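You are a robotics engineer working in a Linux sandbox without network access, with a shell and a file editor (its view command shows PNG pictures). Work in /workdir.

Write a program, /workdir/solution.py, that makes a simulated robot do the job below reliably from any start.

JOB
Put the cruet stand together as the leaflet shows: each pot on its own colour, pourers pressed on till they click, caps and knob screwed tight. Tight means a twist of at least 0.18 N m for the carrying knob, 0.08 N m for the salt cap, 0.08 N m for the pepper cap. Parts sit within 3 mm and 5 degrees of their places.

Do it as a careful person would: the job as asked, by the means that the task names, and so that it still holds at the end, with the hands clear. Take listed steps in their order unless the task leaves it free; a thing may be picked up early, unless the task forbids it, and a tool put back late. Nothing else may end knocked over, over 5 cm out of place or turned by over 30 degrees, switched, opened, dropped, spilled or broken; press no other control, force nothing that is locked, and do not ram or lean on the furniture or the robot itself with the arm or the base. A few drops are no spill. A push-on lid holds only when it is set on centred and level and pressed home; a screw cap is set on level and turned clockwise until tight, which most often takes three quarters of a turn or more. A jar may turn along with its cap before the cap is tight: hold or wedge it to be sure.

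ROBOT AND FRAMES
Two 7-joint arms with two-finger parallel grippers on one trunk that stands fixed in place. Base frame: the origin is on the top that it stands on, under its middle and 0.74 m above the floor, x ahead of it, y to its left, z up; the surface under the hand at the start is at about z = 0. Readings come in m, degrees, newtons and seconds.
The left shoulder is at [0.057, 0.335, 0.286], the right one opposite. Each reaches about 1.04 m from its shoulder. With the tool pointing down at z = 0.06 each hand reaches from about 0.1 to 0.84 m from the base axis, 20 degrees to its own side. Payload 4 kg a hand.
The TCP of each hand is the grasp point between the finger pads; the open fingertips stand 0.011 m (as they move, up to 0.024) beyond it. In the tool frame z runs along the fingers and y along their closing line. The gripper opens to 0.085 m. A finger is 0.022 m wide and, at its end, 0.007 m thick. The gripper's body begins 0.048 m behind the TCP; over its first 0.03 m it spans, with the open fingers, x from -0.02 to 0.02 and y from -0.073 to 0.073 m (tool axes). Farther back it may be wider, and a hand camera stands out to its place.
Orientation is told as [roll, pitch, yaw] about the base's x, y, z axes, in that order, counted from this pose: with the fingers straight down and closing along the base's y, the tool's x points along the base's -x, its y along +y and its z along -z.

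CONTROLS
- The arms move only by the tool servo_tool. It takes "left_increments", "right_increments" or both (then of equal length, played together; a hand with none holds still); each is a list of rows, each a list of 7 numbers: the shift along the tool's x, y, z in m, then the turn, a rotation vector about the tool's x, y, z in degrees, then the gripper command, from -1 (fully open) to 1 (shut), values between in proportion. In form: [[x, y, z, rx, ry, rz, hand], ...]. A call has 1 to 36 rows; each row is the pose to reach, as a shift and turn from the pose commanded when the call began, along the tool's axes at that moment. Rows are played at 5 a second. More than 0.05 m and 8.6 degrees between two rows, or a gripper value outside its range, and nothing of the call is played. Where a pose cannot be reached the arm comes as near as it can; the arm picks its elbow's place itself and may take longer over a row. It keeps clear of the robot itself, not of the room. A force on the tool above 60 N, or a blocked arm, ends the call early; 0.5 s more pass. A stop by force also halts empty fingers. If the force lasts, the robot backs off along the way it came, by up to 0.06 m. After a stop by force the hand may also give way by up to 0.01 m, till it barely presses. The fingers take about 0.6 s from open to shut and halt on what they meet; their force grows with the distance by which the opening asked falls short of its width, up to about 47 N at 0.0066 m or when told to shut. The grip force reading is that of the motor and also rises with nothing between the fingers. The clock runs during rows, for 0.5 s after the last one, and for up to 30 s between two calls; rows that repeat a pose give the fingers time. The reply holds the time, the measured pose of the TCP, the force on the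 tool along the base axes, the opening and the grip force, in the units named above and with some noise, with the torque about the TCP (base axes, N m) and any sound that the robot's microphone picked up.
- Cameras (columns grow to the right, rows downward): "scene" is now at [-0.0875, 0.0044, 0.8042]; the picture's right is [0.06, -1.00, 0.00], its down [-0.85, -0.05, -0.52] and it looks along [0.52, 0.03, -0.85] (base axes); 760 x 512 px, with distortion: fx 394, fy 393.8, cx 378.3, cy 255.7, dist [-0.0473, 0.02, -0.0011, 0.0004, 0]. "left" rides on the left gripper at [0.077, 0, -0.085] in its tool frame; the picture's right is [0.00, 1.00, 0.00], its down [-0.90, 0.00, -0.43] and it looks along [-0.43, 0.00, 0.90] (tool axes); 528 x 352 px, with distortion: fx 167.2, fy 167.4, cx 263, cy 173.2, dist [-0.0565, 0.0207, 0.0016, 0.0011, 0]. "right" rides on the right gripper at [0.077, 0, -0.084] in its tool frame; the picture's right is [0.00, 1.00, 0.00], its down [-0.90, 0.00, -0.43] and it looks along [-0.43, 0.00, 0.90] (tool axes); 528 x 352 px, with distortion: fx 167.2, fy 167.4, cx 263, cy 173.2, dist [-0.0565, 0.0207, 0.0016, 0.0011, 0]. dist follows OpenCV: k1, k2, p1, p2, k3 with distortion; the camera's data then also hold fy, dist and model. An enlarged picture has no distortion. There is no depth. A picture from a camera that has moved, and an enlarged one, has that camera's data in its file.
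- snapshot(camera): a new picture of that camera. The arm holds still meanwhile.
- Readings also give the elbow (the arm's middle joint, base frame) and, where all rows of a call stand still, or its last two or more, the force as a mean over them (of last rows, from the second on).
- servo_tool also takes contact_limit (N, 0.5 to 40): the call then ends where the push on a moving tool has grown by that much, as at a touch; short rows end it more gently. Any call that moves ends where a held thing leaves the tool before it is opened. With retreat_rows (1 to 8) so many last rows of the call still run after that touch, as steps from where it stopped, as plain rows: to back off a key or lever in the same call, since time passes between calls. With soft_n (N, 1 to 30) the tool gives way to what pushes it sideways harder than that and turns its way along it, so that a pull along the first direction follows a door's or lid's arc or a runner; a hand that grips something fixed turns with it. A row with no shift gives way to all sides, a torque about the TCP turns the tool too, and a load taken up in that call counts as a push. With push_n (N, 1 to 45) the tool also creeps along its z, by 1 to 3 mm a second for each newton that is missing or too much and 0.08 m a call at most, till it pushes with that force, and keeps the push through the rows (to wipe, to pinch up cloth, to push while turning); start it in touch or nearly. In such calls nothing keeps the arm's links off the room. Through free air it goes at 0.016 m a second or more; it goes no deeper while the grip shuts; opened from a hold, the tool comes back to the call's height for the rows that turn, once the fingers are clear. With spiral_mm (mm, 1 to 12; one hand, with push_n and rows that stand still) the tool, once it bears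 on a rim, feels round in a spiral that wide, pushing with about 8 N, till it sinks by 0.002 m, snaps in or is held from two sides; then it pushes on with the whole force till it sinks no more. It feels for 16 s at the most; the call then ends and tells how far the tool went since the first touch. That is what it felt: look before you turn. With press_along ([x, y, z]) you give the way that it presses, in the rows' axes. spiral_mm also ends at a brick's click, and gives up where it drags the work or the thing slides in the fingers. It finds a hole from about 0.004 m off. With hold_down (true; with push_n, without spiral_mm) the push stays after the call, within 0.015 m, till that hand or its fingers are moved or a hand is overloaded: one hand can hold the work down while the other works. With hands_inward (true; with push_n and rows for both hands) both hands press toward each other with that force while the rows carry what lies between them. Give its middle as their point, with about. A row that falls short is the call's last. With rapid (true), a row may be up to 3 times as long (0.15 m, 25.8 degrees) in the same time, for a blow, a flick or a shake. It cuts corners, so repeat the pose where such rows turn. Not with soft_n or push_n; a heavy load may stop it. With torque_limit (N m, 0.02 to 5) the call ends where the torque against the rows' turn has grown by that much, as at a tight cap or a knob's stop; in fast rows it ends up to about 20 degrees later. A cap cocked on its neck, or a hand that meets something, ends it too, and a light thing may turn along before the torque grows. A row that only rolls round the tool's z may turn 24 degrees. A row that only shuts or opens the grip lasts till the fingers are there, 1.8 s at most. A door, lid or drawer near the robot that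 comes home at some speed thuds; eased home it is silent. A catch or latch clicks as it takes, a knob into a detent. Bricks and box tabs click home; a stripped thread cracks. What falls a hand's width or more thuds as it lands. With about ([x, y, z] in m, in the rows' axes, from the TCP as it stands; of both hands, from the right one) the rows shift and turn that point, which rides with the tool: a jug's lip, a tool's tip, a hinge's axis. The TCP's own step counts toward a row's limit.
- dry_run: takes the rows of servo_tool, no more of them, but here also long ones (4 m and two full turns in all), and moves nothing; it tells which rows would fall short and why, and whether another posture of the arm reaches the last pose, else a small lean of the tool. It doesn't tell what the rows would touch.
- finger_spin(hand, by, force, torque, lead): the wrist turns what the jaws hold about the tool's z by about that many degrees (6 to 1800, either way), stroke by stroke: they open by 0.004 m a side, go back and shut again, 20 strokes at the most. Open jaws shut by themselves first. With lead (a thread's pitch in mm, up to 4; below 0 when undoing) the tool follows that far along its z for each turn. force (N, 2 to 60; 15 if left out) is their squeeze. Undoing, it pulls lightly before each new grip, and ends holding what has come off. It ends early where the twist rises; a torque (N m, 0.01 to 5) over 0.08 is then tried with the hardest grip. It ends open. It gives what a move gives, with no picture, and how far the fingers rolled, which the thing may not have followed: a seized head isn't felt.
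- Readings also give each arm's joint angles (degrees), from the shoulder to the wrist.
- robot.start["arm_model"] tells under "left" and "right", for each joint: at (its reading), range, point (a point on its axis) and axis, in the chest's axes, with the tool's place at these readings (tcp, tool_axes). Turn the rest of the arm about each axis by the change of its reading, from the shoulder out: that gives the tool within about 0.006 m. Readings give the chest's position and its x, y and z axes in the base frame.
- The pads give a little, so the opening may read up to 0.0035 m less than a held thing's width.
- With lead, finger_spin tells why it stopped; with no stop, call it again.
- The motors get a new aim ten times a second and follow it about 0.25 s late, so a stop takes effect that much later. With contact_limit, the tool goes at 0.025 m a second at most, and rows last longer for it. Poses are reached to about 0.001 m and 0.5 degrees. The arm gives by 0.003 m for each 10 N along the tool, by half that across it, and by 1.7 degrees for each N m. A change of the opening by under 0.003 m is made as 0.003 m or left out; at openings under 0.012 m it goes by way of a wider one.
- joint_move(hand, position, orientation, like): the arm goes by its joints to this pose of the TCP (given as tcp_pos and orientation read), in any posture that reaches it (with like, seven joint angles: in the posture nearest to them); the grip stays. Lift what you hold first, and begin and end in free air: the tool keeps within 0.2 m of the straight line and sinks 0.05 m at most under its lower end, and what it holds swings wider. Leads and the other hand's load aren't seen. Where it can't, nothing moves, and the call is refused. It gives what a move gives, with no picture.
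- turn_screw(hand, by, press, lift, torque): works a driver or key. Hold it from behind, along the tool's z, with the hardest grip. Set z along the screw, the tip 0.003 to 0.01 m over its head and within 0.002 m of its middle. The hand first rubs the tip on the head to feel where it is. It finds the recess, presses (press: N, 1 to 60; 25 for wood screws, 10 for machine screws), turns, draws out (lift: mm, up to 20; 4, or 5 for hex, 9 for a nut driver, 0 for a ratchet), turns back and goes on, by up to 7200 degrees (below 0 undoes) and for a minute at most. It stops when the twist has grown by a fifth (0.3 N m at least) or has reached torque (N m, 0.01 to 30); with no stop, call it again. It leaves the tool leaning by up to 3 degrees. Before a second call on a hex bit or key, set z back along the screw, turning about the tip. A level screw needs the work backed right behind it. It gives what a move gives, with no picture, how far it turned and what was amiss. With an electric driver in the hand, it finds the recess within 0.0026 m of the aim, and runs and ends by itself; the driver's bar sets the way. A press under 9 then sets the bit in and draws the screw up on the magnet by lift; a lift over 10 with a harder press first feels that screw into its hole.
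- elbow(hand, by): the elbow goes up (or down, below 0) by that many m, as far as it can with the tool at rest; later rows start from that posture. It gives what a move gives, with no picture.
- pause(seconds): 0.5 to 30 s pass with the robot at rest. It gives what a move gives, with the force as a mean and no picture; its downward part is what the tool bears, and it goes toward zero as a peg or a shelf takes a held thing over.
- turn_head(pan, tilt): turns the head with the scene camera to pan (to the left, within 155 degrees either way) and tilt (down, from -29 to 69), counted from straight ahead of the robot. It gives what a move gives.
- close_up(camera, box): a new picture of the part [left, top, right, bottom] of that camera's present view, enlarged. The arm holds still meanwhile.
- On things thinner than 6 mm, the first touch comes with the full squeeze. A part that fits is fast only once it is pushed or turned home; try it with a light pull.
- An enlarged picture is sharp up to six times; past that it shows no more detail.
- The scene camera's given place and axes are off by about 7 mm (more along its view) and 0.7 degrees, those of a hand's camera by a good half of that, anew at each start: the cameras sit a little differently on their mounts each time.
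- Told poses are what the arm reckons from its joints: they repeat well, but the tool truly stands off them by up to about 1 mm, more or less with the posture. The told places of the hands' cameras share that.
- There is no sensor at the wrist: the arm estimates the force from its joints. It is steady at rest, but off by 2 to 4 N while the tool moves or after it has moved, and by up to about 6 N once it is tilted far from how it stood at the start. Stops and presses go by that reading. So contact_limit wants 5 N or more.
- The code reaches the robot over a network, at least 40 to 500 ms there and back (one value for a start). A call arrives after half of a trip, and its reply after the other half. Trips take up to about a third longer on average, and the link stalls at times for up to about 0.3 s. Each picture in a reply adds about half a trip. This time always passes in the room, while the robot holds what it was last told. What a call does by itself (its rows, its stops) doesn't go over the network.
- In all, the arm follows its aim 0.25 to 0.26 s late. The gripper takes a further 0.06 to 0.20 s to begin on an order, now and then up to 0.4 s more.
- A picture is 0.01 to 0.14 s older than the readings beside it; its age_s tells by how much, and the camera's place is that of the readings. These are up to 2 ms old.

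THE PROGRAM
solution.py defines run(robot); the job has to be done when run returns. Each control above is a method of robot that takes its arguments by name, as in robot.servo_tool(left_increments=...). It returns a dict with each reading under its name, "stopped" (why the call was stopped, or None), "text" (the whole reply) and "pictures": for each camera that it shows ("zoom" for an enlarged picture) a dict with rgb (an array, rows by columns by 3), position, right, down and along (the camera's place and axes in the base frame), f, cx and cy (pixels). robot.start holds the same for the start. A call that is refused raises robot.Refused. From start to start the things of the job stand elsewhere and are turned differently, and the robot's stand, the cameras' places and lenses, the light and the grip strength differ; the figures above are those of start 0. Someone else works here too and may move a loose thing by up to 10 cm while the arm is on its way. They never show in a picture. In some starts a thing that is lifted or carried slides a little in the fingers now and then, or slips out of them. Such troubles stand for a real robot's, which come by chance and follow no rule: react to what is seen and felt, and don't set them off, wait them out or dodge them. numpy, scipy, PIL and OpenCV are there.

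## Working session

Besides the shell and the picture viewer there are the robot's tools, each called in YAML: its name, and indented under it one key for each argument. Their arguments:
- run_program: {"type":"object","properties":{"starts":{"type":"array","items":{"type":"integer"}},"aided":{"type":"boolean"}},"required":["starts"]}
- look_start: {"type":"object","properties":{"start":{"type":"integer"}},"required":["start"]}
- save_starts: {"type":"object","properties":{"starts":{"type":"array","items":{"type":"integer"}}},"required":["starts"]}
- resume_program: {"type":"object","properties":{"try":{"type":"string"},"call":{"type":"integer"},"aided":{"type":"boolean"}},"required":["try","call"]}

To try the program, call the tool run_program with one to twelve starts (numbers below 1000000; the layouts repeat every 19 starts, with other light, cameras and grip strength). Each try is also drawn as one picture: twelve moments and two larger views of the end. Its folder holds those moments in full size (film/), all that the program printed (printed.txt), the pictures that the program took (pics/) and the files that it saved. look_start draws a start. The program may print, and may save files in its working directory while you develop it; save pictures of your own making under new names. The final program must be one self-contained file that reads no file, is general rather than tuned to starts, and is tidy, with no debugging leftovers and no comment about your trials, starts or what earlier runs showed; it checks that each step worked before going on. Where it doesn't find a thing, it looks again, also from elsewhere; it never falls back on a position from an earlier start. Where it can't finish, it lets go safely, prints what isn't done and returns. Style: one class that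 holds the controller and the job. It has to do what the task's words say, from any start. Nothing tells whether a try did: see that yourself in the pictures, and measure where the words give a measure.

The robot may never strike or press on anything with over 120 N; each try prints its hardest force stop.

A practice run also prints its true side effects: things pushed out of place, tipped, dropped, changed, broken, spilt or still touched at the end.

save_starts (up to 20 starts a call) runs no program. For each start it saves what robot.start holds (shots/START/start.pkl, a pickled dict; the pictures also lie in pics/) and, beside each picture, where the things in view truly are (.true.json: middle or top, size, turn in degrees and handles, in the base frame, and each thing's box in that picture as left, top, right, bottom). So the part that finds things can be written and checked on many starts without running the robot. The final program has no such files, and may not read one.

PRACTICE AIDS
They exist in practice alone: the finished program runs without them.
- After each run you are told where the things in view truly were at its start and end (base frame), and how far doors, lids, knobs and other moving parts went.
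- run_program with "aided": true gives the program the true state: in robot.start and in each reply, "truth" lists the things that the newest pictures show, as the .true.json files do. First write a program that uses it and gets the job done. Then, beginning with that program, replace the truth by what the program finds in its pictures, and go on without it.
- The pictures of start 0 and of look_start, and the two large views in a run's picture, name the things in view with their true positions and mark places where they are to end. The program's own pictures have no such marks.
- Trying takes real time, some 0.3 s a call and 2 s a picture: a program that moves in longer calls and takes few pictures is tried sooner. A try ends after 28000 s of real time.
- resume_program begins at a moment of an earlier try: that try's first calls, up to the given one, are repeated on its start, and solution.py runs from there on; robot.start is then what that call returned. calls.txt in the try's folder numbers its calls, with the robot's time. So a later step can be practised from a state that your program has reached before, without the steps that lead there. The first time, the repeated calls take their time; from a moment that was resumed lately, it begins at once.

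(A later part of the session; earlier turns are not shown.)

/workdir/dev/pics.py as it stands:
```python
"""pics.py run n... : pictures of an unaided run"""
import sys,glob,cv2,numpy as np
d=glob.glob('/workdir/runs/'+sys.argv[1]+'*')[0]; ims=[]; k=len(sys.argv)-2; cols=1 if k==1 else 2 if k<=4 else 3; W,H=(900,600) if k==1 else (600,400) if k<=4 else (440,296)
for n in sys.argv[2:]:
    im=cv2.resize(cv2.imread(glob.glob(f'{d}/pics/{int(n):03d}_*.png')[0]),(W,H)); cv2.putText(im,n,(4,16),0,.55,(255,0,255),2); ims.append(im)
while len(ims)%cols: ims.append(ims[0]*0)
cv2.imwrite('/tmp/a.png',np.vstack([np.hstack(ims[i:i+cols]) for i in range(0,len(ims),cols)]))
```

View /workdir/runs/036_start218/film.png

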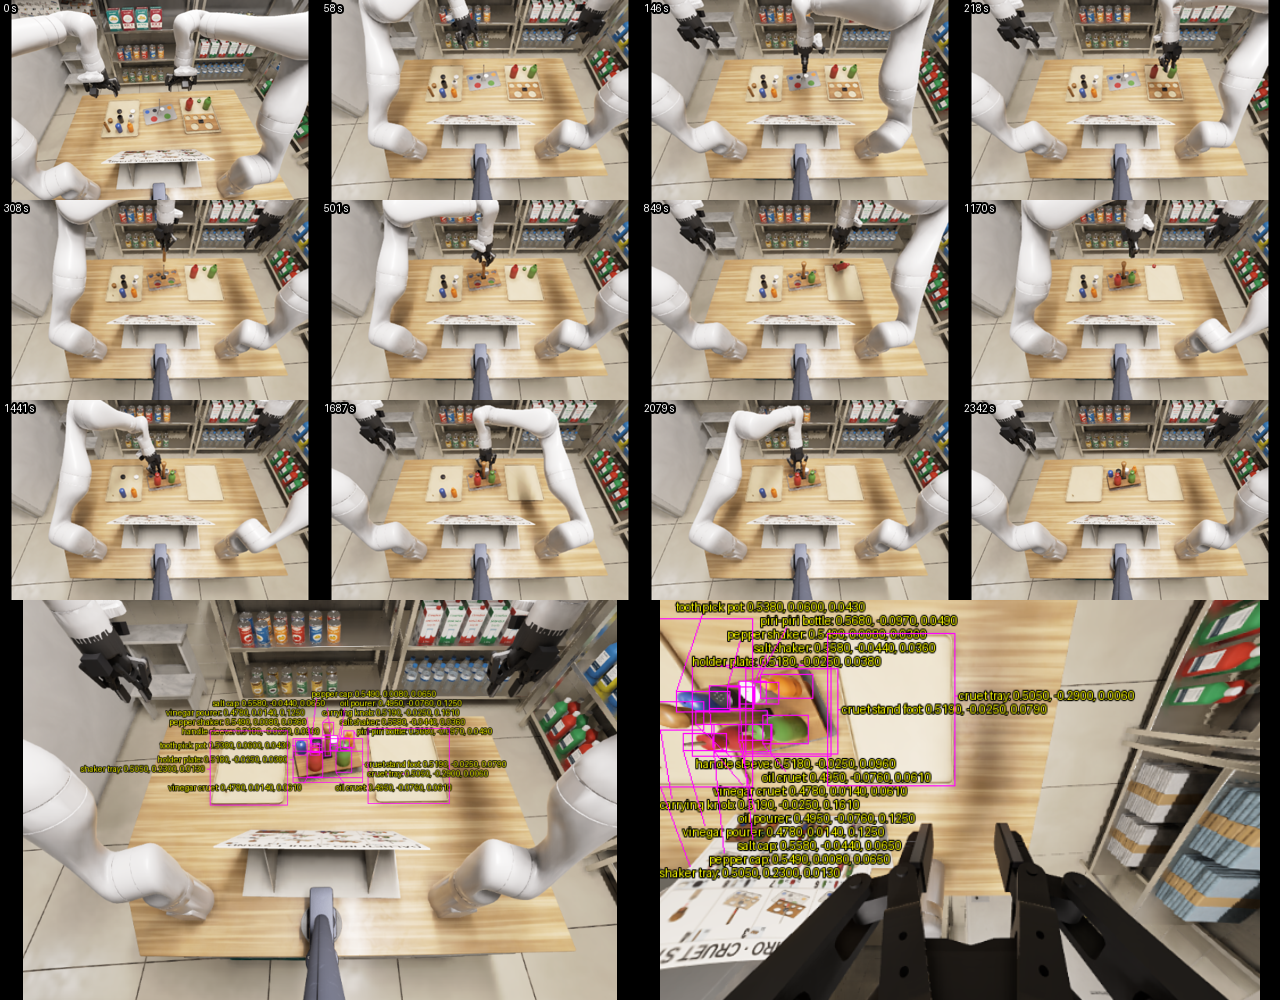

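```bash
cd /workdir; python dev/pics.py 036_start218 217 234 236 250 254 323 332 348 379; cp /tmp/a.png /tmp/b.png; python dev/pics.py 036_start211 218 234 246 250 783 792 796 800 831; cp /tmp/a.png /tmp/c.png; python dev/pics.py 036_start216 743 752 762 766 787 798
```

```text
(no output)
```

View /tmp/b.png

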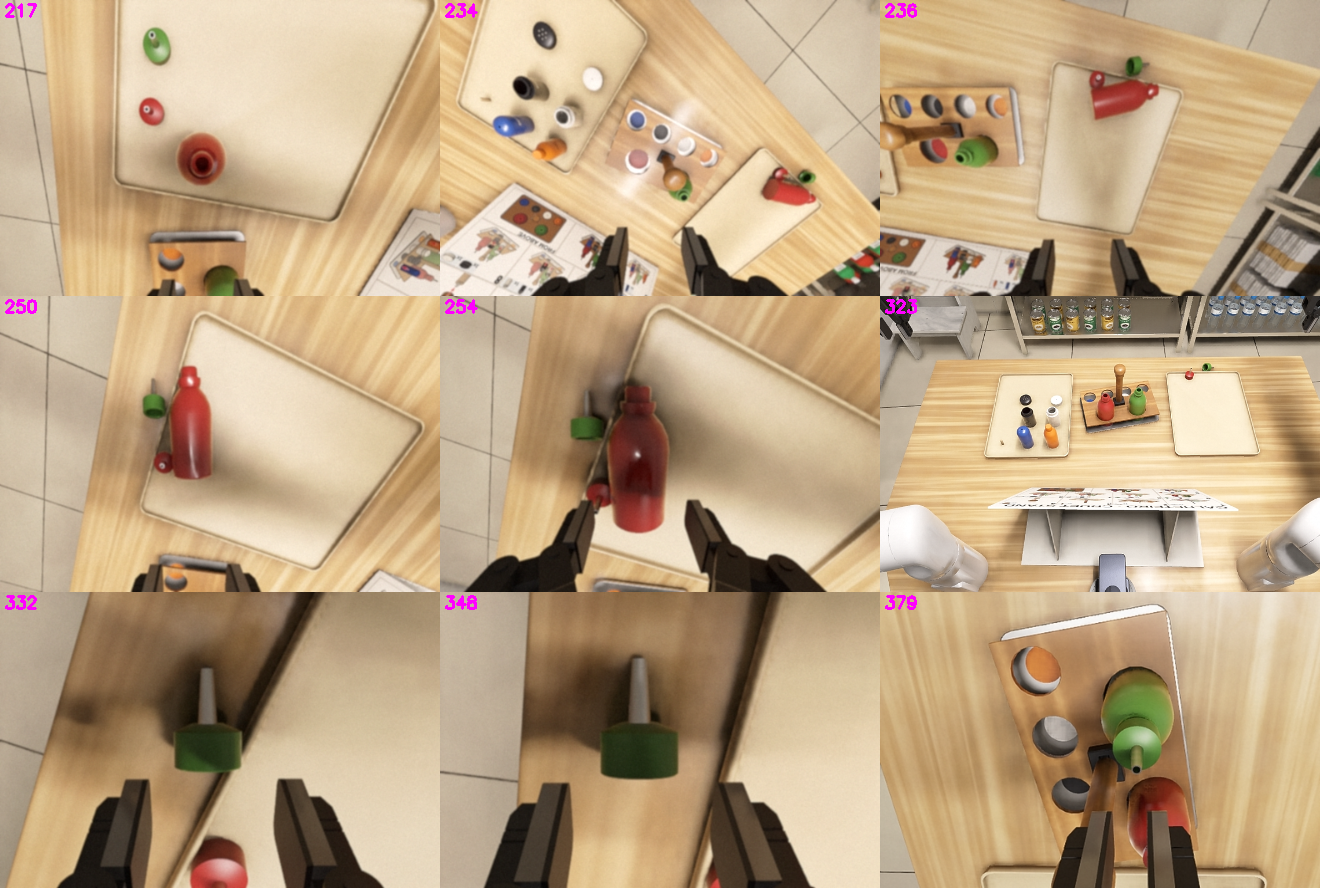

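View /tmp/c.png

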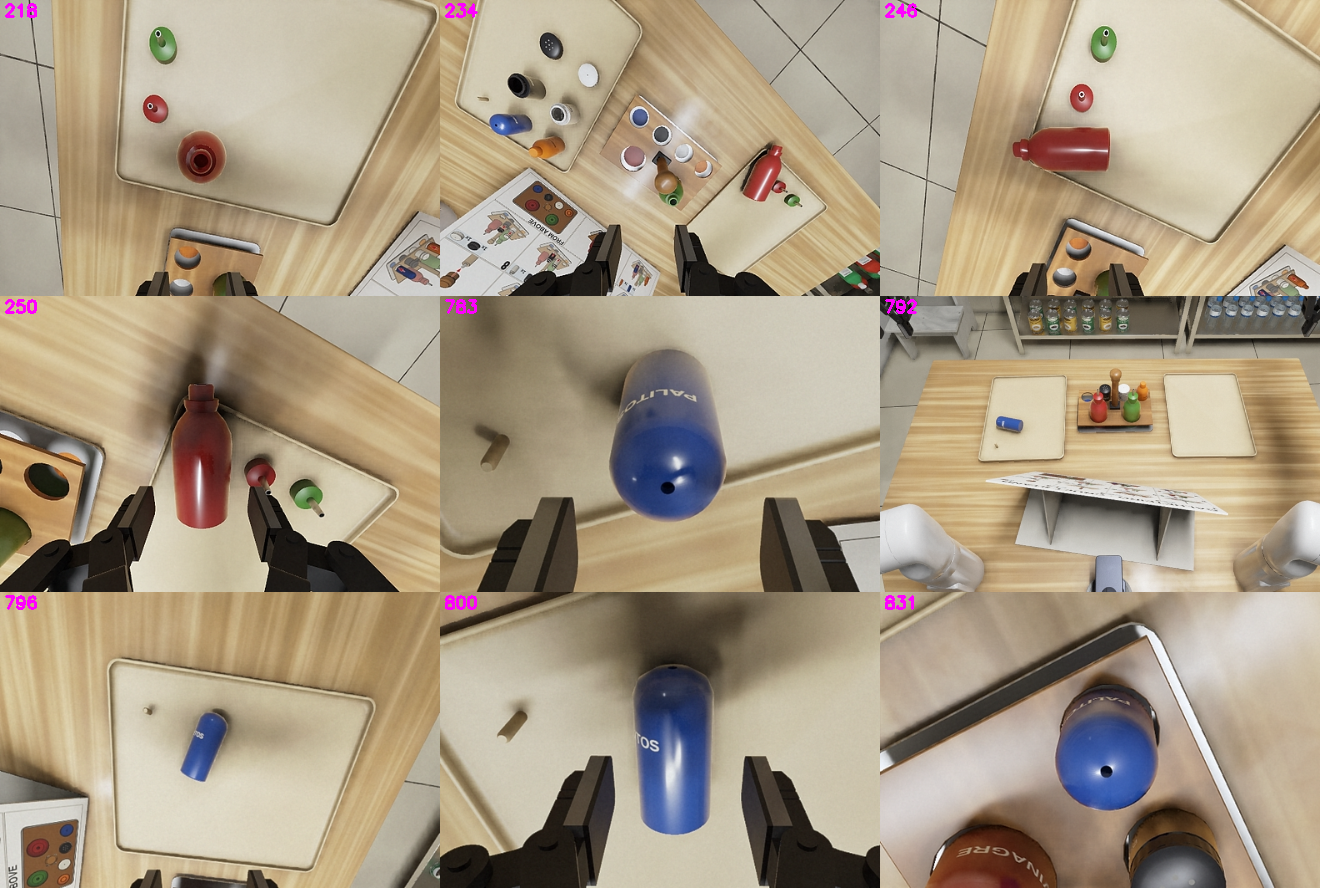

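View /tmp/a.png

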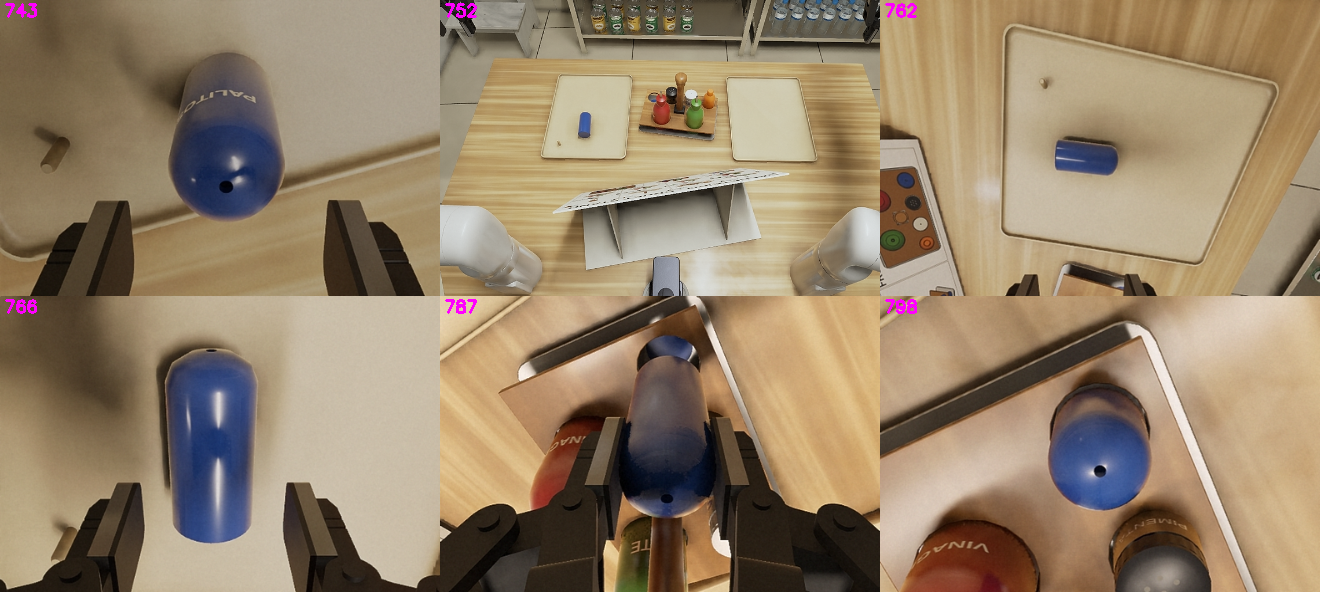

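```bash
cd /workdir; for d in runs/035_* runs/036_*; do cmp -s solution.py $d/solution.py && echo -n "same " || echo -n "DIFF "; done; echo; cat runs/03[56]_*/printed.txt | grep -v "in place" | sort | uniq -c; grep -n "open(\|pickle\|truth\|import os" solution.py; python -c "import ast;t=ast.parse(open('solution.py').read());print([n.name for n in t.body if isinstance(n,ast.ClassDef)])"
```

```text
same same same same same same same same same same same same same same same same same same same same 
     20 the cruet stand is complete
      1 the fingers do not shut on the nose-down oil pourer alone: trying again
      1 the oil pourer is not to be seen: trying again
      1 the pepper cap is not where it was: trying again
      2 the salt cap is not where it was: trying again
      1 the salt shaker is not where it was: trying again
      2 the toothpick pot has slipped out of the fingers: trying again
      2 the vinegar cruet has slipped out of the fingers: trying again
      2 the vinegar pourer is not where it was: trying again
['CruetStand']
```

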